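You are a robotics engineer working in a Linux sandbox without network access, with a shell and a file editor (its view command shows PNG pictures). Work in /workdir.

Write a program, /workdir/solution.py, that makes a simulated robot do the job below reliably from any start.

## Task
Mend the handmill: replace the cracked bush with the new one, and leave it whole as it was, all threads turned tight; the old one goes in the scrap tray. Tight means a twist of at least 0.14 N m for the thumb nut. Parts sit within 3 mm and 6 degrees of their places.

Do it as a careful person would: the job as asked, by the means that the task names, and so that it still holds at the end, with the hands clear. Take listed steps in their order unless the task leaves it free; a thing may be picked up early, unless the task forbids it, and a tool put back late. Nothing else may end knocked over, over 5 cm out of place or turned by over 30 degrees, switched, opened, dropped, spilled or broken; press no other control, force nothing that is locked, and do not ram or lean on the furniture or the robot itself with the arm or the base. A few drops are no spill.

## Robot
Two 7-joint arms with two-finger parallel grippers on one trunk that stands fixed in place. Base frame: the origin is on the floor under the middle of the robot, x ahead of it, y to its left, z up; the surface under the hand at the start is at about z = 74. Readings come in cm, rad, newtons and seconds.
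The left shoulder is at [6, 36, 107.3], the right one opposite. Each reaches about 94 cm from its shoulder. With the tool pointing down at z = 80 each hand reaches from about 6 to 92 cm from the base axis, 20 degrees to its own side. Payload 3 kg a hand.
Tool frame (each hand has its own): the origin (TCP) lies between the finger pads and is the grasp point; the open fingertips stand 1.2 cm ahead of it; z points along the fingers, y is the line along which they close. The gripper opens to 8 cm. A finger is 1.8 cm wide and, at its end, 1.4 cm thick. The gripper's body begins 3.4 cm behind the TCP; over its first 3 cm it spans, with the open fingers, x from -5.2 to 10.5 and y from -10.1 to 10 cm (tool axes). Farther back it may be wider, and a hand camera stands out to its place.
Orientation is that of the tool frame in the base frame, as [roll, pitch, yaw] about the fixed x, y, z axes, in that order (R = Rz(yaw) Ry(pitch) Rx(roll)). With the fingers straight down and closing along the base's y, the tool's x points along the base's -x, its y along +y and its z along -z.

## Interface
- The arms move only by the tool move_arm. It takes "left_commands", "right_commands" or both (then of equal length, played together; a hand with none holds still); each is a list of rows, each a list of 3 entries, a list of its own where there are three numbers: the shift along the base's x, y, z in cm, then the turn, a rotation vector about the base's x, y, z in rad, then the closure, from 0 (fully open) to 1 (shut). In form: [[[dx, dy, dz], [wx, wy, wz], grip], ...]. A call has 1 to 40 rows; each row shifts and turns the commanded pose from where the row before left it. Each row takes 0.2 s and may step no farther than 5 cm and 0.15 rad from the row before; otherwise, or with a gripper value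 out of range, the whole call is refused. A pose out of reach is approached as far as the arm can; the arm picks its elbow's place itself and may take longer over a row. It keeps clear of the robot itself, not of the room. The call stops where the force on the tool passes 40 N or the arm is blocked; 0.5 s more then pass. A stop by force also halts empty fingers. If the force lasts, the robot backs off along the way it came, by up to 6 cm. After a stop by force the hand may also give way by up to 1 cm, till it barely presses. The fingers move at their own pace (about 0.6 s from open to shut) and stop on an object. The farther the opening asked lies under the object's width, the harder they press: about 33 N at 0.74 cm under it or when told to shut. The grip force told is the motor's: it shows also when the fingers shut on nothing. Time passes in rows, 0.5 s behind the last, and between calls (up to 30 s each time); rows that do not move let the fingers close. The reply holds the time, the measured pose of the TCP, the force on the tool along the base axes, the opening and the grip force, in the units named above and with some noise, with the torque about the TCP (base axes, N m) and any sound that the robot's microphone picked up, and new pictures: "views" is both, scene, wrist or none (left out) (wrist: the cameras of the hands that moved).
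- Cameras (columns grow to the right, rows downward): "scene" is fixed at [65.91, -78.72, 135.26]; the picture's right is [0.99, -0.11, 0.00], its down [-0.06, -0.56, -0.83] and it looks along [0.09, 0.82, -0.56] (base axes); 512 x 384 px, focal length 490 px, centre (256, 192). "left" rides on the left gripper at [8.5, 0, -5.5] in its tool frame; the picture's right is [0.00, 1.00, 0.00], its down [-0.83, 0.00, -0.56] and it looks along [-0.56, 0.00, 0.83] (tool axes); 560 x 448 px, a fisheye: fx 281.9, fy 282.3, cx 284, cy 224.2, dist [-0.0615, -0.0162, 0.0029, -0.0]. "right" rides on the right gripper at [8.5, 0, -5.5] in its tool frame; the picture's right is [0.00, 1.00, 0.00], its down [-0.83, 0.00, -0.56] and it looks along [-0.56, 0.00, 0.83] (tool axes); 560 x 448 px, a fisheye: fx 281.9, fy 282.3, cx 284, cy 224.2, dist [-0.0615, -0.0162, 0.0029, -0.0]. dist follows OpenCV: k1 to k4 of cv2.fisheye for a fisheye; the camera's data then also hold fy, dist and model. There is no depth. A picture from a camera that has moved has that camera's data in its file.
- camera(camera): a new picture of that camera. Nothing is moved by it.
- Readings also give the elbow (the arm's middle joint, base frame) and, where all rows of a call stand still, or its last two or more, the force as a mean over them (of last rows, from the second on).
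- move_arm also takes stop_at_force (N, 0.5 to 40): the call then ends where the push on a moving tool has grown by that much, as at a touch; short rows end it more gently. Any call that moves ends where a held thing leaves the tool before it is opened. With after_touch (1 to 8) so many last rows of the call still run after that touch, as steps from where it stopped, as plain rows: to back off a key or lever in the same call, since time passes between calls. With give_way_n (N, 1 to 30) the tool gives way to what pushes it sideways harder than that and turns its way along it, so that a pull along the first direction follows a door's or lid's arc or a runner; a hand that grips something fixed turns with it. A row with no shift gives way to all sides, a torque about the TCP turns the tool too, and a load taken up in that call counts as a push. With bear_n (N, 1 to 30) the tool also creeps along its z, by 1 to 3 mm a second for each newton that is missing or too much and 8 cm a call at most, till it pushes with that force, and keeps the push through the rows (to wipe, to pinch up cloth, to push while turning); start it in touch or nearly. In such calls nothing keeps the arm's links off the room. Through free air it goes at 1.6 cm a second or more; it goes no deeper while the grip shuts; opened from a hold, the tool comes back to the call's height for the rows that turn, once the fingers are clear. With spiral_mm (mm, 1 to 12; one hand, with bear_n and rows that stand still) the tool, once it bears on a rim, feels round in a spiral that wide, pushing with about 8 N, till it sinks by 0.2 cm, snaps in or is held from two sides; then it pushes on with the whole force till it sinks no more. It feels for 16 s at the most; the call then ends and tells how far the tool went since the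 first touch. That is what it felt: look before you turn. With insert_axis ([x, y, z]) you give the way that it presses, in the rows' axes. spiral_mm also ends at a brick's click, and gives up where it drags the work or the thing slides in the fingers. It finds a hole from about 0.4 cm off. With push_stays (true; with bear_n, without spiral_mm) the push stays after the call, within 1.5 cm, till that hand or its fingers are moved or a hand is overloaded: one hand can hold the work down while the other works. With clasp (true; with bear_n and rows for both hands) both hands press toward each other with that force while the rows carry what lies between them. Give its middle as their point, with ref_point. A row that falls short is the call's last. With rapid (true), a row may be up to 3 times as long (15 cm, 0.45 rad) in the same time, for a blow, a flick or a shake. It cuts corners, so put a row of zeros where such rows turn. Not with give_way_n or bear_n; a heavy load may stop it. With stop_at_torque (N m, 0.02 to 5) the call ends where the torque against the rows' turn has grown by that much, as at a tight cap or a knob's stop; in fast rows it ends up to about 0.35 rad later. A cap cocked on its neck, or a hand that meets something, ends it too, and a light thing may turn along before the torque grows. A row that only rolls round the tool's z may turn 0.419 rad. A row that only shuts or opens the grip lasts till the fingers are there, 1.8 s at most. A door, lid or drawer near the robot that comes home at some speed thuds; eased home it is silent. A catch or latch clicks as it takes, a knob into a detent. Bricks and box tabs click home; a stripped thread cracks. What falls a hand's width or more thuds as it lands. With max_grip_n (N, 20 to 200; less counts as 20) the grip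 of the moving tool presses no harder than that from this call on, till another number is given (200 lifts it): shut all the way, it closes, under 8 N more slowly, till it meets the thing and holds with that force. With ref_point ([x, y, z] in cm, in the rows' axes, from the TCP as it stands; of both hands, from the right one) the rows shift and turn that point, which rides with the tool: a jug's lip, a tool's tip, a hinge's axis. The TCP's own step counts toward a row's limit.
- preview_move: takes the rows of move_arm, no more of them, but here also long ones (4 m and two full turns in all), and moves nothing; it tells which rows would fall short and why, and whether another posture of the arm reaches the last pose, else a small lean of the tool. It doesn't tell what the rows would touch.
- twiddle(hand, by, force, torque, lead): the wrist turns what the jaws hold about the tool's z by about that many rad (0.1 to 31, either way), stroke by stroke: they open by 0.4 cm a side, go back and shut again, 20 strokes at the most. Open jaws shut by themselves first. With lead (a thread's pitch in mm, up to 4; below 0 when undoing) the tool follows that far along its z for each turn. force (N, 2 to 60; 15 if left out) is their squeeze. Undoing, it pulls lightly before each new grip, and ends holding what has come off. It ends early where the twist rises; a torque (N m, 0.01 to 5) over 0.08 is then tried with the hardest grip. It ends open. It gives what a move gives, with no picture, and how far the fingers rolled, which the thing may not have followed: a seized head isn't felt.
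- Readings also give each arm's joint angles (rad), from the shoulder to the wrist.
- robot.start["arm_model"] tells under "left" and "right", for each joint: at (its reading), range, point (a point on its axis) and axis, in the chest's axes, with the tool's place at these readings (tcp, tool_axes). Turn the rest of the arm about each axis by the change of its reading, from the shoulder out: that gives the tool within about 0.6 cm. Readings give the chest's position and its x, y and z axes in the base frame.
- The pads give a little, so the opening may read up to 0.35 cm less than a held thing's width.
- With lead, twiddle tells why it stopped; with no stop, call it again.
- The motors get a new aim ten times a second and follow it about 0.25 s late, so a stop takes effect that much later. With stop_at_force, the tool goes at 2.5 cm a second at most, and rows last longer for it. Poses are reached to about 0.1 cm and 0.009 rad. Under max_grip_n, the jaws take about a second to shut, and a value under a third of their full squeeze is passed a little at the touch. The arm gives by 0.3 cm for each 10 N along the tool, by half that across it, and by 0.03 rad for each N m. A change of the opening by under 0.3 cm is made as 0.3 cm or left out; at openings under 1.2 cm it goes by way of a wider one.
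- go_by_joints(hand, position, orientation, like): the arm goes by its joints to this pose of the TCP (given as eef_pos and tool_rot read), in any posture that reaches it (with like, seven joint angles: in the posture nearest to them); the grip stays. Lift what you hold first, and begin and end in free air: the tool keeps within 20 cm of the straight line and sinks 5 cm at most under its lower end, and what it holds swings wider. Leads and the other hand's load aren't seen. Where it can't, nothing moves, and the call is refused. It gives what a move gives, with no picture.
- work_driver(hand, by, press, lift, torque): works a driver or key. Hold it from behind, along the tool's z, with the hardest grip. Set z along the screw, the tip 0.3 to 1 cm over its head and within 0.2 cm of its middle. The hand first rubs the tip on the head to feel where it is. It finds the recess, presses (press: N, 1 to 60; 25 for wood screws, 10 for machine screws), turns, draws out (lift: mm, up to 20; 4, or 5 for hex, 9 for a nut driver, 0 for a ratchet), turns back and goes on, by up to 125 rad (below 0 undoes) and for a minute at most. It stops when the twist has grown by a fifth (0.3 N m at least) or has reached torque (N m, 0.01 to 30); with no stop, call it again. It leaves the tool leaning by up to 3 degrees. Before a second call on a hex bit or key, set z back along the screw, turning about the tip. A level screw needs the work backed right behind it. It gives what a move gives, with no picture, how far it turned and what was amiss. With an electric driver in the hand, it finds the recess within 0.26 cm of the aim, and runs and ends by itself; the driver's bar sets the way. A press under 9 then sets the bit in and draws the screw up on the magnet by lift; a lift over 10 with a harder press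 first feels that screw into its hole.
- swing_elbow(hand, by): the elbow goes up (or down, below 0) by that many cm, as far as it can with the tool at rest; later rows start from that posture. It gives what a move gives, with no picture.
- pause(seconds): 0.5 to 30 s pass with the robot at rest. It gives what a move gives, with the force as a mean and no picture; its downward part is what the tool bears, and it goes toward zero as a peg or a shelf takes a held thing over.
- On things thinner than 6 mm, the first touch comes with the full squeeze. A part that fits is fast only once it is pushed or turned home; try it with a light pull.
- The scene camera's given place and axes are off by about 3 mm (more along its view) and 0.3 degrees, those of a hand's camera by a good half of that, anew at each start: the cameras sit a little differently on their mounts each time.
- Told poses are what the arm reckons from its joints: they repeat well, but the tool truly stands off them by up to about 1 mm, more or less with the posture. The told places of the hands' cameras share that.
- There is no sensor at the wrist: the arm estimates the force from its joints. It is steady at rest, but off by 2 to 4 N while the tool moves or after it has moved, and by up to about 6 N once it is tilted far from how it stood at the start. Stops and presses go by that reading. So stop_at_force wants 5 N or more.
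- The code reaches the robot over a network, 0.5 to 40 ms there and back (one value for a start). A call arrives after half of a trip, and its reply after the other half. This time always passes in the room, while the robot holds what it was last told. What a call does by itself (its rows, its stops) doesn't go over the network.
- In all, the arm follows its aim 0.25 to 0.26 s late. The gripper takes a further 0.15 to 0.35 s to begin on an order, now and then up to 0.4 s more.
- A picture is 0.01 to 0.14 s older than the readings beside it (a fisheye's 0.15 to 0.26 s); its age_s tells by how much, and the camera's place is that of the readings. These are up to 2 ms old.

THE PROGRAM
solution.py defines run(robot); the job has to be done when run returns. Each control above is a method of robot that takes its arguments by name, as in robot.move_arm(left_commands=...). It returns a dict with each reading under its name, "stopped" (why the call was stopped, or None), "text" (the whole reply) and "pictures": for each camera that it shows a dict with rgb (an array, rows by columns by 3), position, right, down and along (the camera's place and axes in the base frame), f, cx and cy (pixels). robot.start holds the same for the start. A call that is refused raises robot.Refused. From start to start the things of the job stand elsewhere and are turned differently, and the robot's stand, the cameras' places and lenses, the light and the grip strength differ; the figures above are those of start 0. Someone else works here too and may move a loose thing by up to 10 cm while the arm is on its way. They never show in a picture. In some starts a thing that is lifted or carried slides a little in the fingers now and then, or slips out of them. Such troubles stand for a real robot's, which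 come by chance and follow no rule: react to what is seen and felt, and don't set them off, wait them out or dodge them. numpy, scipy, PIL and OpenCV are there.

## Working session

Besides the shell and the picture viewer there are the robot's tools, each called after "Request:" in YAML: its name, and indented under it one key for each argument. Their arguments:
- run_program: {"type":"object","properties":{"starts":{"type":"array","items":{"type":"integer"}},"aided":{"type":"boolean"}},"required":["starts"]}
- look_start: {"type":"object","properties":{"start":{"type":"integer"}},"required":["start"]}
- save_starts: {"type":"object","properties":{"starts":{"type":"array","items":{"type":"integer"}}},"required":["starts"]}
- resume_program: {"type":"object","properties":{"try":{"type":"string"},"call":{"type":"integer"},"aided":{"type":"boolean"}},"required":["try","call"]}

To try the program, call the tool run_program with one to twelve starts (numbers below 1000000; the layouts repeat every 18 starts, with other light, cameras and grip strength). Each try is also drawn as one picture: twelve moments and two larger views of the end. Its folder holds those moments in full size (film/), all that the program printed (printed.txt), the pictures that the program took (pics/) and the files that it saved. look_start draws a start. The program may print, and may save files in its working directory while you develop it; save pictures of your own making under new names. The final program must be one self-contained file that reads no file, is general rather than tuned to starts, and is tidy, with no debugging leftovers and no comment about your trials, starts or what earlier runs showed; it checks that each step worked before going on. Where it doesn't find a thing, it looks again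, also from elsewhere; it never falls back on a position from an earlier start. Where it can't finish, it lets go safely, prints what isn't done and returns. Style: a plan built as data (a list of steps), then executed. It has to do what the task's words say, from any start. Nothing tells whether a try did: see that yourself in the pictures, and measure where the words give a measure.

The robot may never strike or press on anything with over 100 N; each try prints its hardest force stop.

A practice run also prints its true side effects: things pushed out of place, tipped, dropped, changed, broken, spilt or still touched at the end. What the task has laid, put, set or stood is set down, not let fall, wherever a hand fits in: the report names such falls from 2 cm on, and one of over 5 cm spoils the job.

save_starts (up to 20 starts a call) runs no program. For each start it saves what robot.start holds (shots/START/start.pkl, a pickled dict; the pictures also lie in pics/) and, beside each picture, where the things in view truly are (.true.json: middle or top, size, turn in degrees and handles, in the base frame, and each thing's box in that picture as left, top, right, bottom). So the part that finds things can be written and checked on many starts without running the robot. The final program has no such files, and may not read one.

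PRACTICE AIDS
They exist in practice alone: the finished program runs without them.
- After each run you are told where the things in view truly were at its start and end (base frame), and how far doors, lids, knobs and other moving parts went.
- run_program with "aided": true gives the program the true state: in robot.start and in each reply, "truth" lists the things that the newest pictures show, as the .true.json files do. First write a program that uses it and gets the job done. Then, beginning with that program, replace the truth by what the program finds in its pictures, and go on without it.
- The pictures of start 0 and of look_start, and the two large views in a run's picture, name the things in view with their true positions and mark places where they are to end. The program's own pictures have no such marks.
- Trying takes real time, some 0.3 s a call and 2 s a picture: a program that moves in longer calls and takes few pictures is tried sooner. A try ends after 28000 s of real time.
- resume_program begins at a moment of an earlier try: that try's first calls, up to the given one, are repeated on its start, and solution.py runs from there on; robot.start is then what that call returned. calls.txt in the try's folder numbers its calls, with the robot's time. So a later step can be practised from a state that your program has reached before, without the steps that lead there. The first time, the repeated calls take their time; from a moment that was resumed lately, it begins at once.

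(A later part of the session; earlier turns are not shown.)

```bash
                     for i, pose in enumerate(straight)]
            lifts = [next((lift for lift in np.arange(0, 26, 0.7)
                           if self.is_clear(arm, raised(pose, lift), gap, cloud, 1.8, cargo)), None) for pose in poses]
            if None in lifts:
                continue
            heights = np.array([pose[2, 3] for pose in poses]) + lifts
            for _ in range(len(poses) ** 2):
                heights[1:-1] = np.maximum(heights[1:-1], (heights[:-2] + heights[2:]) / 2)
            poses = [raised(pose, height - pose[2, 3]) for pose, height in zip(poses, heights)]
            if all(arm.reaches(pose, spare=0.0) for pose in poses[1:-1]):
                stops = [arm.aim, poses[0], *poses, poses[-1], goal]
                return [pose for a, b in itertools.pairwise(stops) for pose in arm.way(a, b, step + 0.8, 8.2)]
        raise Trouble('there is no clear way for the %s hand' % arm.side)

    def lookout(self, point, arms, unlike=(), apart=38.0):
        """A hand and a pose to see the point from, from another side than the views before."""
        cloud, options = self.scene.cloud(), []
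        for arm, swing, tilt, back in itertools.product(arms, range(-180, 180, 30), (0, -15, 15, -30, 30), (8, 12, 17)):
            axes = down(heading(point - arm.shoulder) + swing, tilt)
            tool = frame(point - back * axes[:, 2], axes)
            cost = back + 0.3 * abs(tilt) + 0.02 * abs(swing) + 0.05 * np.linalg.norm(arm.aim[:3, 3] - point)
            options.append((cost, arm, tool))
        for _, arm, tool in sorted(options, key=lambda option: option[0]):
            eye = apply(tool, CAMERA)
            if (arm.reaches(tool) and all(angle_between(eye - point, view.pose[:3, 3] - point) > apart for view in unlike)
                    and not any(shape.hides(apply(inverse(pose), eye), apply(inverse(pose), [point + 0.5 * UP]))[0]
                                for shape, pose in self.scene.things())
                    and self.is_clear(arm, tool, 8.0, cloud, 2.0)):
                return arm, tool
        return None

    def grips(self, arm, name):
        """The ways to take a part as it lies, before reach and room are asked."""
        part, pose = PARTS[name], self.scene.poses[name]
        on_end = abs(lean(pose) - 90) > 55
        for pose in [pose] if on_end or part.shape is not BUSH else [pose, flipped(pose)]:
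            axis = pose[:3, 2]
            if on_end:
                point, yaws = apply(pose, part.grip), np.arange(0, 360, 15)
                base = turn_onto(UP * np.sign(axis[2]), axis) if lean(pose) % 179 > 4 else np.eye(3)
            else:
                point, yaws = apply(pose, part.shape.middle), np.arange(0, 360, 90)
                base = turn_onto(towards(heading(axis)), axis)
            for yaw, tilt in itertools.product(yaws, np.arange(-85, 66, 5)):
                across = not on_end and yaw % 180 == 90
                axes = base @ down(heading(axis) + yaw, tilt)
                slant = angle_between(axes[:, 2], -UP)
                if slant > (25 if name == 'runner' else MOST_TOOL_LEAN):
                    continue
                tool = frame(point + (0.8 * axis if part.shape is BUSH and not on_end and not across else 0), axes)
                cost = slant * (1.4 if axes[2, 0] < 0 else 1.0) + 0.03 * abs(arm.twist(tool) - 45 * arm.sign)
                cost += 8 * across + 15 * abs(axes[:, 0] @ pose[:3, 0]) * (name == 'runner')
                yield Grip(cost, arm, tool, part.shape.height if across else part.width)

    def fitted(self, grip, name, cloud):
        """The grip, raised as little as makes room for the hand; None if it then wouldn't hold."""
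        rise = self.rise(name, self.scene.place_of(name))
        reach_below = 1.2 * abs(grip.tool[2, 2]) + 0.9 * abs(grip.tool[2, 0])
        for lift in np.arange(0, reach_below - 0.2, 0.15):
            tool = raised(grip.tool, lift)
            if self.can_work(grip.arm, tool, grip.width + FINGER_PLAY, cloud, rise):
                return grip._replace(cost=grip.cost + 10 * lift, tool=tool)
            if lift > 0 and not grip.arm.reaches(tool):
                break
        return None

    @staticmethod
    def rise(name, place):
        """How far above its grip a part is clear of the spindle, and well seen."""
        return max(HOVER, SPINDLE_TIP + 1.9 - PARTS[name].seat) if place == 'spindle' else HOVER

    def settings(self, load, goal, slant, start):
        """The poses a part could be set down in at the goal: (cost, pose). slant is its lean as it lay."""
        part, scene, arm = PARTS[load.name], self.scene, load.arm
        if goal == 'spindle':
            spots = [(0.0, scene.on_axis(part.seat)[:3, 3])]
        elif goal == 'tray':
            spots = [(abs(x), apply(scene.poses['tray'], [x, 0, TRAY_FLOOR])) for x in (0, 2, -2)]
        else:
            spots = scene.free_spots(load.name, start, [a.shoulder for a in self.arms if a is arm or goal == 'middle'])
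        if slant < 35 or goal == 'spindle':
            leans = {0: 0}
        elif goal == 'tray':
            leans = {90: 0}
        else:
            leans = {90: 0, 100: 10, 110: 25} if slant > 145 else {0: 0, 10: 10, 20: 25, 90: 200}
        axis = down(0) @ load.pose[:3, 2]
        hinge = unit(np.cross(axis, UP)) if abs(axis[2]) < 0.9999 else np.array([0.0, 1.0, 0.0])
        for left, penalty in leans.items():
            axes = turn((angle_between(axis, UP) - left) * hinge) @ down(0)
            if angle_between(axes[:, 2], -UP) > MOST_TOOL_LEAN:
                continue
            axes = axes @ load.pose[:3, :3]
            for cost, place in spots:
                outward = heading(place - arm.shoulder)
                yaws = outward + np.arange(-180, 180, 15)
                if load.name == 'runner' and goal == 'spindle':
                    yaws = [scene.runner_yaw - heading(axes[:, 0])]
                elif left == 90 and 35 <= slant <= 145 and goal != 'tray':
                    yaws = outward + 180 - heading(axes[:, 2]) + np.array([0, 20, -20])
                for yaw in yaws:
                    pose = resting(part.shape, turn(yaw * UP) @ axes, place)
                    yield cost + penalty + 0.03 * abs(wrap(yaw - outward)), pose

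    def setting(self, load, goal, slant, start):
        """The best pose to set a held part down in at the goal, with its cost; or None."""
        cloud, rise = self.scene.cloud(load.name), self.rise(load.name, goal)
        for cost, pose in sorted(self.settings(load, goal, slant, start), key=lambda option: option[0]):
            if self.can_work(load.arm, pose @ inverse(load.pose), load.width + FINGER_PLAY, cloud, rise):
                return cost, pose
        return None

    def transfer(self, name, goal):
        """The best grip with which one hand can take a part and set it down at the goal; or None."""
        pose, cloud = self.scene.poses[name], self.scene.cloud(name)
        at_spindle = 'spindle' in (goal, self.scene.place_of(name))
        options = [grip._replace(cost=grip.cost + 8 * (at_spindle and not arm.calibrated))
                   for arm in self.arms for grip in self.grips(arm, name) if arm.reaches(grip.tool)]
        found, settings = [], {}
        for grip in sorted(options, key=lambda option: option.cost):
            if len(found) >= (4 if standing(pose) else 40):
                break
            grip = self.fitted(grip, name, cloud)
            if grip is None:
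                continue
            upper = pose
            if SHAPES[name] is BUSH and not standing(pose) and (grip.tool[:3, 3] - apply(pose, BUSH.middle)) @ pose[:3, 2] < -0.4:
                upper = flipped(pose)
            load = Load(grip.arm, name, inverse(grip.tool) @ upper, grip.width)
            alike = (grip.arm.side, *np.round(load.pose[:3, 0 if name == 'runner' else 2:], 1).ravel())
            if alike not in settings:
                settings[alike] = self.setting(load, goal, lean(pose), pose[:3, 3])
            if settings[alike]:
                found.append((grip.cost + settings[alike][0], grip, upper, settings[alike][1] @ inverse(load.pose)))
        for _, grip, upper, end in sorted(found, key=lambda option: option[0]):
            if grip.arm.previews_well([raised(grip.tool, HOVER), grip.tool, raised(end, HOVER), end]):
                self.scene.put(name, upper)
                return grip
        return None

    def wrench(self):
        """A hand and its pose in the middle of a stroke that turns the nut without meeting the peg."""
        point = apply(self.scene.on_axis(THREAD_START), PARTS['thumb nut'].grip)
        peg, cloud = heading(self.scene.poses['runner'][:3, 0]), self.scene.cloud('thumb nut')
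        options = [(abs(tilt) + 0.1 * abs(swing) + 8 * (not arm.calibrated), arm, frame(point, down(peg + swing, tilt)))
                   for arm in self.arms for swing in range(-180, 180, 10) for tilt in range(-24, 25, 4)]
        for _, arm, tool in sorted(options, key=lambda option: option[0]):
            stroke = [spun(tool, share * STROKE) for share in (-0.5, -0.25, 0, 0.25, 0.5)]
            if all(self.can_work(arm, pose, NUT_OPENING, cloud, HOVER) for pose in stroke) and arm.previews_well(stroke):
                return arm, tool
        raise Trouble('no hand can turn the nut')


STROKE = 60.0
NUT_OPENING = 3.6


def spun(tool, angle):
    return frame(tool[:3, 3], turn(angle * UP) @ tool[:3, :3])
E
cat > src/g_job.py <<'E'


# ---------------------------------------------------------------- the work

STATIONS = [(56, 22, 111, 0), (70, 12, 106, -25), (52, 8, 104, 30)]
PROBES = sorted(grid(0.46, 0.15), key=lambda shift: math.hypot(shift[0], 1.3 * shift[1]))
TIGHT = 0.24


class Job:
    def __init__(self, robot):
        self.arms = [Arm(robot, 'left'), Arm(robot, 'right')]
        self.scene = Scene()
        self.planner = Planner(self.scene, self.arms)
        self.load = None
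        self.dropped = set()

    # moving

    def travel(self, arm, goal, opening=None):
        """Takes a hand to a pose through free air, with the other one out of its way."""
        for other in self.arms:
            if other is not arm and not np.allclose(other.aim, other.home, atol=0.1):
                self.fly(other, other.home, None)
        self.fly(arm, goal, opening)

    def fly(self, arm, goal, opening):
        load = self.load if self.load and self.load.arm is arm else None
        stopped = arm.follow(self.planner.route(arm, goal, load))
        self.check_load()
        if stopped:
            raise Trouble('the %s hand was stopped on its way: %s' % (arm.side, stopped))
        if opening is not None and opening != arm.opening:
            arm.set_fingers(opening)

    def come_down(self, arm, tool):
        """Brings the open hand down around a part, feeling its way for the last of it."""
        arm.go(raised(tool, arm.aim[2, 3] - tool[2, 3]))
        if arm.go(raised(tool, 3.5), step=2.0) or arm.go(tool, step=0.5, stop_at_force=10):
            arm.feel(4.0, force=20, step=0.5)
            raise Trouble('the %s hand met something on its way down' % arm.side)
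        arm.settle(tool)

    # looking

    def overview(self, station):
        views = []
        for arm in self.arms:
            x, y, z, yaw = station
            self.travel(arm, frame([x, y * arm.sign, z], down(yaw * arm.sign)), opening=8.0)
            views.append(arm.look())
        return views

    def look_at(self, point, arms, count):
        """Up to so many pictures of a point from different sides."""
        views = []
        while len(views) < count:
            option = self.planner.lookout(point, arms, views) or self.planner.lookout(point, arms, views, apart=18.0)
            if option is None:
                break
            self.travel(*option, opening=8.0)
            views.append(option[0].look())
        return views

    def cargo(self):
        return [Thing(SHAPES[self.load.name], self.load.arm.pose @ self.load.pose)] if self.load else []

    def confirm(self, name, view):
        """Measures a thing anew where it is thought to be; returns how it has shifted."""
        before = self.scene.poses[name]
        pose, share = self.scene.measure(name, view, self.cargo())
        if share < GOOD_FIT:
            self.lose(name, view)
        self.scene.put(name, pose)
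        return pose @ inverse(before)

    def confirm_neighbours(self, view, *but):
        """Makes sure that the things near the hand are still where they were."""
        scene = self.scene
        for name, pose in scene.poses.items():
            if name in but or name in scene.missing or (name in PARTS and scene.place_of(name) != 'table'):
                continue
            shown = len(outline(SHAPES[name], pose, view, [*scene.things(name), *self.cargo()])[0])
            if (level_distance(pose[:3, 3], view.hand.pose[:3, 3]) < 24 and shown > 0.6 * len(SHAPES[name].fixed_edges)
                    and scene.measure(name, view, self.cargo())[1] < 0.25):
                self.lose(name, view)

    def lose(self, name, view):
        """Notes that a thing has left its place; a large one may be seen nearby at once."""
        finder = {'bed': self.scene.find_bed, 'tray': self.scene.find_tray}.get(name)
        self.scene.missing.add(name)
        pose = finder([view]) if finder else None
        if pose is not None and level_distance(pose[:3, 3], self.scene.poses[name][:3, 3]) > 0.8:
            self.scene.put(name, pose)
        raise Trouble('the %s is not where it was' % name)

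    def inspect(self, name, place):
        """Looks closely at a place; returns whether the part was found there."""
        scene = self.scene
        views = self.look_at(place, self.arms, 2)
        if not views:
            return False
        near = [spot for spot in scene.spots(views, name) if level_distance(spot, place) < 5]
        pose, share = scene.identify(name, near[0] if near else place, views)
        if share < GOOD_FIT or not self.looks_like(name, pose, views):
            return False
        if standing(pose):
            foot = pose[:3, 3]
            on_axis = level_distance(foot, scene.poses['bed'][:3, 3]) < 0.6
            height = PARTS[name].seat if on_axis else scene.ground(foot) * (name != 'runner')
            if abs(foot[2] - TABLE - height) < 0.5:
                pose = frame([*foot[:2], TABLE + height], turn_onto(pose[:3, 2], UP) @ pose[:3, :3])
        scene.put(name, pose)
        return True

    @staticmethod
    def looks_like(name, pose, views):
        """Tells the dark cracked bush from the pale new one."""
        if SHAPES[name] is not BUSH:
            return True
        points = apply(pose, BUSH.middle + grid(0.9, 0.3))
        bright = np.mean([np.median(tones(view.colours(view.project(points)))[:, 0]) - Chart(view, 0.0).table_tone[0]
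                          for view in views])
        return (bright < -0.75) == (name == 'cracked bush')

    def search(self, name):
        """Looks for a thing all over the table, from one station after another."""
        scene = self.scene
        last = scene.poses.get(name, scene.poses['bed'])[:3, 3]
        for station in STATIONS:
            views = self.overview(station)
            if name not in PARTS:
                pose = (scene.find_bed if name == 'bed' else scene.find_tray)(views)
                if pose is not None:
                    return scene.put(name, pose)
            elif self.search_part(name, views, last):
                return None
        raise Trouble('the %s is nowhere to be seen' % name)

    def search_part(self, name, views, last):
        scene = self.scene
        places = [place for place in scene.spots(views, name)
                  if min(level_distance(place, arm.shoulder) for arm in self.arms) < 98][:4]
        if name in scene.poses:
            under = np.array([*last[:2], TABLE + scene.ground(last) + 1.5])
            places.insert(0 if level_distance(last, scene.poses['bed'][:3, 3]) < 2 else len(places), under)
        return any(self.inspect(name, place) for place in places)

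    def calibrate(self, arm):
        """Measures the bed from three sides, and with it how the hand's camera sits on its mount."""
        scene = self.scene
        views = self.look_at(scene.on_axis(12.5)[:3, 3], [arm], 3)
        others, doubt = scene.things('bed'), [0.4, 0.4, 0, 0, 0, 0]
        pose, _ = best_fit(BED, [scene.poses['bed']], views, grid(2, 0.2), doubt, others)
        pose, share = fit(BED, pose, views, doubt, others, mount_doubt=[0.15] * 6)
        if share < GOOD_FIT:
            arm.mount[:] = 0
            scene.missing.add('bed')
            raise Trouble('the bed is not where it was')
        scene.put('bed', pose)
        arm.calibrated = True
        return views

    # holding

    def check_load(self):
        """Raises if the part that was held has left the fingers."""
        load = self.load
        if load and load.arm.gap < load.width - 0.7:
            self.load = None
            self.scene.poses[load.name] = load.arm.pose @ load.pose
            self.scene.missing.add(load.name)
            self.dropped.add(load.name)
            raise Trouble('the %s slipped out of the fingers' % load.name)

    def measure_load(self):
        """Measures how the part sits in the fingers, where it may have slid; returns the picture."""
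        arm, name = self.load.arm, self.load.name
        view = arm.look()
        self.check_load()
        pose, doubt = arm.pose @ self.load.pose, [0.3, 0.3, 0.3, 3, 3, 3 * (name == 'runner')]
        across = unit(np.cross(arm.pose[:3, 1], UP))
        slides = np.array([z * UP + x * across for z in np.arange(-2.0, 0.61, 0.12) for x in np.arange(-0.48, 0.49, 0.12)])
        best, share = best_fit(SHAPES[name], [pose], [view], slides, doubt, self.scene.things())
        if share < 0.7:
            pitched = [arm.pose @ frame(axes=turn([0, pitch, 0])) @ self.load.pose for pitch in range(-30, 31, 6)]
            other = best_fit(SHAPES[name], pitched, [view], slides, doubt, self.scene.things())
            best, share = other if other[1] > share + 0.05 else (best, share)
        if share > 0.45:
            self.load = self.load._replace(pose=inverse(arm.pose) @ best)
        return view

    def take_hold(self, arm, name, width):
        """Shuts the fingers on a part, which centres it between them."""
        arm.set_fingers(0.0)
        if abs(arm.gap - width) > 0.55:
            arm.set_fingers(width + FINGER_PLAY)
            self.scene.missing.add(name)
            raise Trouble('the fingers missed the %s' % name)
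        pose = inverse(arm.pose) @ self.scene.poses.pop(name)
        pose[1, 3] -= apply(pose, PARTS[name].grip if name == 'runner' else SHAPES[name].middle)[1]
        self.load = Load(arm, name, pose, width)

    def pick(self, name, grip):
        scene, arm = self.scene, grip.arm
        place = scene.place_of(name)
        self.travel(arm, raised(grip.tool, HOVER), opening=grip.width + FINGER_PLAY)
        view = arm.look()
        shift = self.confirm('bed', view) if place == 'spindle' else self.confirm(name, view)
        self.confirm_neighbours(view, name, *['bed'] * (place == 'spindle'))
        if place == 'spindle' and name == 'runner':
            shift = self.confirm(name, view) @ shift
        self.come_down(arm, shift @ grip.tool)
        self.take_hold(arm, name, grip.width)
        if place == 'spindle':
            stuck = arm.feel(SPINDLE_TIP + 0.5 - PARTS[name].seat - PARTS[name].mouth, force=25, step=0.5)
            self.check_load()
            if stuck:
                self.let_go()
                raise Trouble('the %s sticks on the spindle' % name)

    def let_go(self):
        """Opens the fingers where the part is."""
        arm, name, pose, width = self.load
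        self.scene.put(name, arm.pose @ pose)
        arm.set_fingers(min(width + FINGER_PLAY, 8.0))
        self.load = None

    def lower(self, target):
        """Lowers the held part until it rests where it is meant to."""
        arm, shape = self.load.arm, SHAPES[self.load.name]
        tool = target @ inverse(self.load.pose)
        arm.go(raised(tool, arm.aim[2, 3] - tool[2, 3]), step=1.0)
        for _ in range(4):
            above = shape.lowest(arm.pose @ self.load.pose) - shape.lowest(target)
            touched = above > 2.2 and arm.feel(2.0 - above, step=0.5) or arm.feel(-min(above, 2.0) - 0.4)
            self.check_load()
            if touched and shape.lowest(arm.pose @ self.load.pose) - shape.lowest(target) > 0.3:
                self.measure_load()
            if touched and shape.lowest(arm.pose @ self.load.pose) - shape.lowest(target) < 0.4:
                return
        raise Trouble('the %s does not come to rest' % self.load.name)

    def slip_over_spindle(self, target):
        """Lowers the held part onto the spindle; where it lands on the tip, tries again a little aside."""
        arm, part = self.load.arm, PARTS[self.load.name]
        start = SPINDLE_TIP + 0.5 - part.mouth - part.seat
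        for probe in PROBES:
            tool = target @ inverse(self.load.pose)
            tool = raised(frame(turn((heading(tool[:3, 1]) - 90) * UP) @ probe) @ tool, start)
            arm.go(raised(tool, max(arm.aim[2, 3] - tool[2, 3], 0)), step=1.0)
            arm.go(tool, step=0.5, stop_at_force=7)
            arm.settle(tool)
            above = start
            for force in (7.0, 13.0):
                arm.feel(-above - 0.15, force)
                self.check_load()
                self.measure_load()
                above = (arm.pose @ self.load.pose - target)[2, 3]
                if above < 0.25:
                    return
                if above > start - 0.9:
                    break
            arm.feel(start - above, force=25, step=0.5)
            self.check_load()
        raise Trouble('the %s does not go onto the spindle' % self.load.name)

    def put_down(self, goal, target):
        scene, (arm, name, _, _) = self.scene, self.load
        rise = self.planner.rise(name, goal) if goal == 'spindle' else 4.0
        self.travel(arm, raised(target @ inverse(self.load.pose), 3.0 if name == 'thumb nut' else rise))
        view = self.measure_load()
        holder = {'spindle': 'bed', 'tray': 'tray'}.get(goal)
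        if holder:
            target = self.confirm(holder, view) @ target
        self.confirm_neighbours(view, holder)
        (self.slip_over_spindle if goal == 'spindle' else self.lower)(target)
        self.let_go()
        self.dropped.discard(name)
        if lean(target) > 0.5:
            level = towards(heading(target[:3, 2])) if lean(target) > 45 else UP
            middle = apply(target, SHAPES[name].middle)
            target = resting(SHAPES[name], turn_onto(target[:3, 2], level) @ target[:3, :3],
                             np.array([*middle[:2], SHAPES[name].lowest(target)]))
        scene.put(name, target)
        if arm.go(raised(arm.aim, HOVER), step=1.5):
            raise Trouble('the %s hand was held back' % arm.side)
        self.confirm(name, arm.look())

    # turning the nut

    def at_nut(self):
        """Brings a hand's open fingers around the nut; returns the hand and its pose there."""
        arm, tool = self.planner.wrench()
        if not arm.calibrated:
            self.calibrate(arm)
            arm, tool = self.planner.wrench()
        self.travel(arm, raised(tool, HOVER), opening=NUT_OPENING + 0.6)
        tool = self.confirm('bed', arm.look()) @ tool
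        self.come_down(arm, tool)
        return arm, arm.aim

    def strokes(self, arm, middle, sense, count, push=0.0, **options):
        """Turns the nut by so many strokes, anticlockwise for sense 1; returns why that was stopped."""
        swing = 20.5 if lean(middle) > 178.5 else 8.0
        first, last = spun(middle, -sense * STROKE / 2), spun(middle, sense * STROKE / 2)
        poses, openings, now = [], [], arm.aim
        for _ in range(count):
            back = [now, *arm.way(now, first, swing=swing)] if not push else [now, raised(now, middle[2, 3] - now[2, 3])]
            back += arm.way(back[-1], first, swing=swing) if push else []
            forth = [first, *[raised(first, -push)] * bool(push),
                     *arm.way(raised(first, -push), raised(last, -push), swing=swing)]
            poses, openings = poses + back + forth, openings + [NUT_OPENING] * len(back) + [0.0] * len(forth)
            now = poses[-1]
        stopped = arm.follow(poses, openings, **options)
        if not stopped and abs(arm.gap - PARTS['thumb nut'].width) > 0.4:
            arm.set_fingers(NUT_OPENING + 0.6)
            self.scene.missing.add('thumb nut')
            raise Trouble('the fingers lost the thumb nut')
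        return stopped

    @staticmethod
    def comes_off(arm):
        """Pulls lightly at the nut, and goes on lifting if it follows."""
        start, before = arm.aim, arm.pose[2, 3]
        arm.go(raised(start, 0.3), step=0.1)
        if arm.pose[2, 3] - before > 0.15 and not arm.feel(1.0, step=0.15):
            return True
        arm.go(start, step=0.2)
        return False

    def is_tight(self, arm, middle):
        """Takes a new grip and turns on bit by bit; the nut is tight when it keeps bearing a firm twist."""
        arm.set_fingers(NUT_OPENING)
        arm.go(spun(middle, STROKE / 2))
        arm.set_fingers(0.0)
        firm = 0
        for _ in range(6):
            arm.go(spun(arm.aim, -STROKE / 6), swing=5.0)
            firm = firm + 1 if arm.reading('ft_torque')[2] > TIGHT else 0
            if firm == 2:
                return True
        return False

    def nut_height(self, arm):
        """Lets go of the nut and measures how far it stands above its seat."""
        scene = self.scene
        arm.set_fingers(NUT_OPENING + 0.6)
        arm.go(raised(arm.aim, HOVER), step=1.5)
        view = arm.look()
        self.confirm('bed', view)
        pose, share = best_fit(NUT, [scene.on_axis(NUT_SEAT)], [view], np.outer(np.arange(-0.3, 1.6, 0.1), UP),
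                               [0.02, 0.02, 0.3, 0, 0, 0], scene.things('thumb nut'))
        if share < GOOD_FIT:
            self.lose('thumb nut', view)
        scene.put('thumb nut', pose)
        return pose[2, 3] - TABLE - NUT_SEAT

    # the steps

    def take_stock(self):
        scene = self.scene
        for station in STATIONS:
            scene.poses.clear()
            views = self.overview(station)
            scene.chart_table(views)
            found = {'bed': scene.find_bed(views), 'tray': scene.find_tray(views)}
            if any(pose is None for pose in found.values()):
                continue
            scene.poses.update(found)
            scene.put('cracked bush', scene.on_axis(PLATEAU))
            scene.put('thumb nut', scene.on_axis(NUT_SEAT))
            scene.put('runner', scene.turn_runner(scene.on_axis(PLATEAU), views, [0, 0, 0, 0, 0, 4])[0])
            scene.chart_table(views)
            try:
                close = self.calibrate(min(self.arms, key=lambda arm: level_distance(arm.shoulder, found['bed'][:3, 3])))
            except Trouble:
                continue
            runner, share = scene.turn_runner(scene.on_axis(PLATEAU), close, [0, 0, 0, 0, 0, 4])
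            scene.put('runner', runner)
            scene.runner_yaw = heading(runner[:3, 0])
            if share > GOOD_FIT and self.search_part('new bush', views, None):
                return
        scene.poses.clear()
        raise Trouble('the mill, the tray or the new bush is nowhere to be seen')

    def unscrew(self):
        name = 'thumb nut'
        if self.load or self.scene.place_of(name) != 'spindle':
            return
        arm, middle = self.at_nut()
        for _ in range(14):
            stopped = self.strokes(arm, middle, 1, 5)
            if stopped:
                arm.set_fingers(NUT_OPENING + 0.6)
                raise Trouble('the turning was stopped: %s' % stopped)
            held = inverse(arm.pose) @ self.scene.on_axis(THREAD_START)
            if self.comes_off(arm):
                del self.scene.poses[name]
                self.load = Load(arm, name, held, PARTS[name].width)
                return self.check_load()
        arm.set_fingers(NUT_OPENING + 0.6)
        raise Trouble('the thumb nut does not come off')

    def has_arrived(self, name, goal):
        if self.load:
            return False
        if goal == 'tray':
            return self.scene.place_of(name) == goal and name not in self.dropped
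        return self.scene.place_of(name) == goal and standing(self.scene.poses[name])

    def bring(self, name, goal):
        """Takes a part to the goal: by way of the table where it must be stood up or change hands."""
        scene, planner = self.scene, self.planner
        slant = 0.0
        for _ in range(6):
            if self.has_arrived(name, goal):
                return
            stages = [goal, 'middle', 'table']
            if not self.load:
                slant = lean(scene.poses[name])
                if goal == 'spindle' and slant > 35:
                    stages = ['table']
                stage, grip = next(((stage, grip) for stage in stages if (grip := planner.transfer(name, stage))),
                                   (None, None))
                if grip is None and scene.place_of(name) == goal == 'tray':
                    return
                if grip is None:
                    raise Trouble('no hand can take the %s' % name)
                if 'spindle' in (stage, scene.place_of(name)) and not grip.arm.calibrated:
                    self.calibrate(grip.arm)
                    continue
                self.pick(name, grip)
                stages = stages[stages.index(stage):]
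            self.unload(stages, slant)
        raise Trouble('the %s does not stay where it is put' % name)

    def unload(self, goals, slant=0.0):
        """Sets the held part down at the first of the goals that its hand can serve."""
        for goal in goals:
            option = self.planner.setting(self.load, goal, slant, self.load.arm.pose[:3, 3])
            if option and (goal != 'spindle' or self.load.arm.calibrated):
                return self.put_down(goal, option[1])
        raise Trouble('there is no place to set the %s down' % self.load.name)

    def screw_tight(self):
        self.bring('thumb nut', 'spindle')
        arm, middle = self.at_nut()
        self.strokes(arm, middle, -1, 3, push=0.12)
        for _ in range(14):
            if self.strokes(arm, middle, -1, 5, stop_at_torque=0.25) and self.is_tight(arm, middle):
                break
        else:
            self.nut_height(arm)
            raise Trouble('the thumb nut does not get tight')
        if self.nut_height(arm) > 0.25:
            raise Trouble('the thumb nut is tight above its seat')

    def withdraw(self):
        for arm in self.arms:
            self.fly(arm, arm.home, opening=8.0)

    # getting over troubles

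    def recover(self):
        """Finds again what has been lost, with both hands free."""
        if self.scene.missing and self.load:
            self.unload(['table'])
        for name in SHAPES:
            if name in self.scene.missing and name in self.scene.poses:
                self.search(name)

    def attempt(self, action, arguments):
        for _ in range(TRIES):
            try:
                self.recover()
                action(self, *arguments)
                return True
            except Trouble as trouble:
                print('   ', trouble)
        return False

    def give_up(self):
        for way_out in (lambda: self.load and self.unload(['table']), lambda: self.load and self.let_go(), self.withdraw):
            try:
                way_out()
            except Trouble as trouble:
                print('   ', trouble)


TRIES = 8
PLAN = [
    ('find the mill, the tray and the new bush', Job.take_stock),
    ('unscrew the thumb nut', Job.unscrew),
    ('lay the thumb nut aside', Job.bring, 'thumb nut', 'table'),
    ('lift off the runner', Job.bring, 'runner', 'table'),
    ('put the cracked bush in the scrap tray', Job.bring, 'cracked bush', 'tray'),
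    ('put the new bush on the spindle', Job.bring, 'new bush', 'spindle'),
    ('put the runner back', Job.bring, 'runner', 'spindle'),
    ('put the thumb nut back and turn it tight', Job.screw_tight),
    ('take the hands away', Job.withdraw),
]


def run(robot):
    job = Job(robot)
    for index, (title, action, *arguments) in enumerate(PLAN):
        print(title)
        if not job.attempt(action, arguments):
            job.give_up()
            print('Not done:', '; '.join(step[0] for step in PLAN[index:]))
            return
    print('Done: the handmill is mended.')
E
cat > dev/harness.py <<'E'


# ======================= dev harness =======================
import time, pickle, traceback
np.set_printoptions(precision=2, suppress=True, linewidth=220)
_LOG = open('log.txt', 'w'); _S = dict(clock=0.0, truth={}, n=0); _REC = []
_NAMES = {'bed': 'bed stone', 'runner': 'runner stone', 'tray': 'scrap tray'}
_print = print
def log(*a): _print('%6.1f' % _S['clock'], '#%d' % _S['n'], *a, file=_LOG, flush=True)
def print(*a):
    log('>>>', *a)
    if a[0] == '   ' or a[0].startswith(('Not', 'Done')): _print('%.0f' % _S['clock'], *[str(x)[:70] for x in a])
def _note(r):
    t = r.get('truth')
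    if r.get('pictures'):
        _S['fresh'] = set()
        for x in t or []:
            if 'centre' in x: _S['truth'][x['name']] = x; _S['fresh'].add(x['name'])
    if 'clock' in r: _S['clock'] = r['clock']
class _Robot:
    def __init__(s, r): s._r = r; s.start = r.start; s.Refused = r.Refused; _note(r.start)
    def __getattr__(s, k):
        def call(**kw):
            r = getattr(s._r, k)(**kw); _S['n'] += 1; _note(r)
            if k == 'move_arm':
                h = 'left' if 'left_commands' in kw else 'right'
                extra = [x for x in r['text'].split('\n') if not x.startswith(('left_', 'right_', 'clock', 'chest', 'pictures')) and 'joints allow' not in x and x != r['stopped']]
                log('     mv', h[0], len(kw[h + '_commands']), {a: b for a, b in kw.items() if 'comm' not in a} or '', r[h + '_eef_pos'], 'F', r[h + '_wrist_force'], 'Tz', r[h + '_ft_torque'][2], 'gap', r[h + '_finger_gap'], (r['stopped'] or '')[:100], extra or '')
            if k == 'preview_move' and 'every' not in r['text']: log('     preview', r['text'][:160])
            return r
        return call
def _vs(name, pose):
    t = _S['truth'].get(_NAMES.get(name, name))
    if t is None or pose is None: return ''
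    c = apply(pose, [0, 0, {'bed': 5.6, 'tray': 1.1, 'runner': 5.45}.get(name, SHAPES[name].height / 2)])
    return 'est %s lean %.1f yaw %.0f | err %s tilt %s yaw %s%s' % (c, lean(pose), heading(pose[:3, 0]), c - t['centre'], t['tilt'], t['yaw'], '' if t['name'] in _S['fresh'] else ' (stale)')
def _tool(t): return '%s yaw %.0f slant %.0f%s' % (t[:3, 3], wrap(heading(t[:3, 1]) - 90), angle_between(t[:3, 2], -UP), ' camdown' if t[2, 0] < -0.02 else '')
def _hook(cls, name, tell):
    f = getattr(cls, name); static = isinstance(cls.__dict__[name], staticmethod)
    def g(*a, **k):
        t0 = time.process_time(); r = f(*a, **k); dt = time.process_time() - t0
        m = tell(r, *a, **k)
        if m is not None: log(name, m, '(%.1fs)' % dt if dt > 1 else '')
        return r
    setattr(cls, name, staticmethod(g) if static else g)
_bf = best_fit
def best_fit(*a, **k):
    r = _bf(*a, **k); _S['share'] = r[1]; return r
_look = Arm.look
def _look2(s):
    v = _look(s); v.n = _S['n']
    _REC.append(dict(n=_S['n'], side=s.side, mount=s.mount.copy(), tool=s.pose, gap=s.gap, poses=dict(_J[0].scene.poses), missing=set(_J[0].scene.missing), load=_J[0].load and (_J[0].load.name, _J[0].load.pose), truth={k: _S['truth'][k] for k in _S['fresh']}))
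    return v
Arm.look = _look2
_J = []; _init = Job.__init__
def _init2(s, r): _init(s, r); _J.append(s)
Job.__init__ = _init2
_hook(Scene, 'measure', lambda r, s, n, *a: '%s q%.2f %s' % (n, r[1], _vs(n, r[0])))
_hook(Scene, 'identify', lambda r, s, n, p, v: '%s at %s q%.2f %s' % (n, p, r[1], _vs(n, r[0])))
_hook(Scene, 'spots', lambda r, s, v, n: '%s %s' % (n, [p.round(0).tolist() for p in r]))
_hook(Scene, 'find_bed', lambda r, *a: _vs('bed', r)); _hook(Scene, 'find_tray', lambda r, *a: _vs('tray', r))
_hook(Scene, 'turn_runner', lambda r, *a: 'q%.2f %s' % (r[1], _vs('runner', r[0])))
_hook(Job, 'calibrate', lambda r, s, a: '%s %s %d views %s' % (a.side, a.mount, len(r), _vs('bed', s.scene.poses['bed'])))
_hook(Job, 'measure_load', lambda r, s: '%s q%.2f inhand %s %s' % (s.load.name, _S['share'], s.load.pose[:3, 3], _vs(s.load.name, s.load.arm.pose @ s.load.pose)))
_hook(Job, 'looks_like', lambda r, *a: str(r)); _hook(Job, 'nut_height', lambda r, s, a: '%.2f q%.2f %s' % (r, _S['share'], _vs('thumb nut', s.scene.poses['thumb nut'])))
_hook(Planner, 'transfer', lambda r, s, n, g: '%s -> %s: %s' % (n, g, r and (r.arm.side, _tool(r.tool), round(r.cost))))
_hook(Planner, 'wrench', lambda r, s: '%s %s' % (r[0].side, _tool(r[1])))
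_hook(Planner, 'route', lambda r, s, a, g, l=None: '%s to %s top %.1f' % (a.side, _tool(g), max(p[2, 3] for p in r)))
_run = run
def run(robot):
    try: (globals().get('scenario') or _run)(_Robot(robot))
    except Exception: log(traceback.format_exc()); _print(traceback.format_exc()[-600:])
    finally:
        sc = _J[0].scene
        pickle.dump(dict(rec=_REC, room=sc.room.astype(np.float16), fence=sc.fence.astype(np.float16)), open('rec.pkl', 'wb')); _LOG.close()
E
cat > build.sh <<'E'
#!/bin/bash
# build.sh [dev [scenario files]]
cd /workdir
if [ "$1" = dev ]; then shift; cat src/*.py dev/harness.py "$@" > solution.py; else cat src/*.py > solution.py; fi
python3 -m py_compile solution.py && wc -l solution.py
E
chmod +x build.sh; ./build.sh dev
```

```text
1585 solution.py
```

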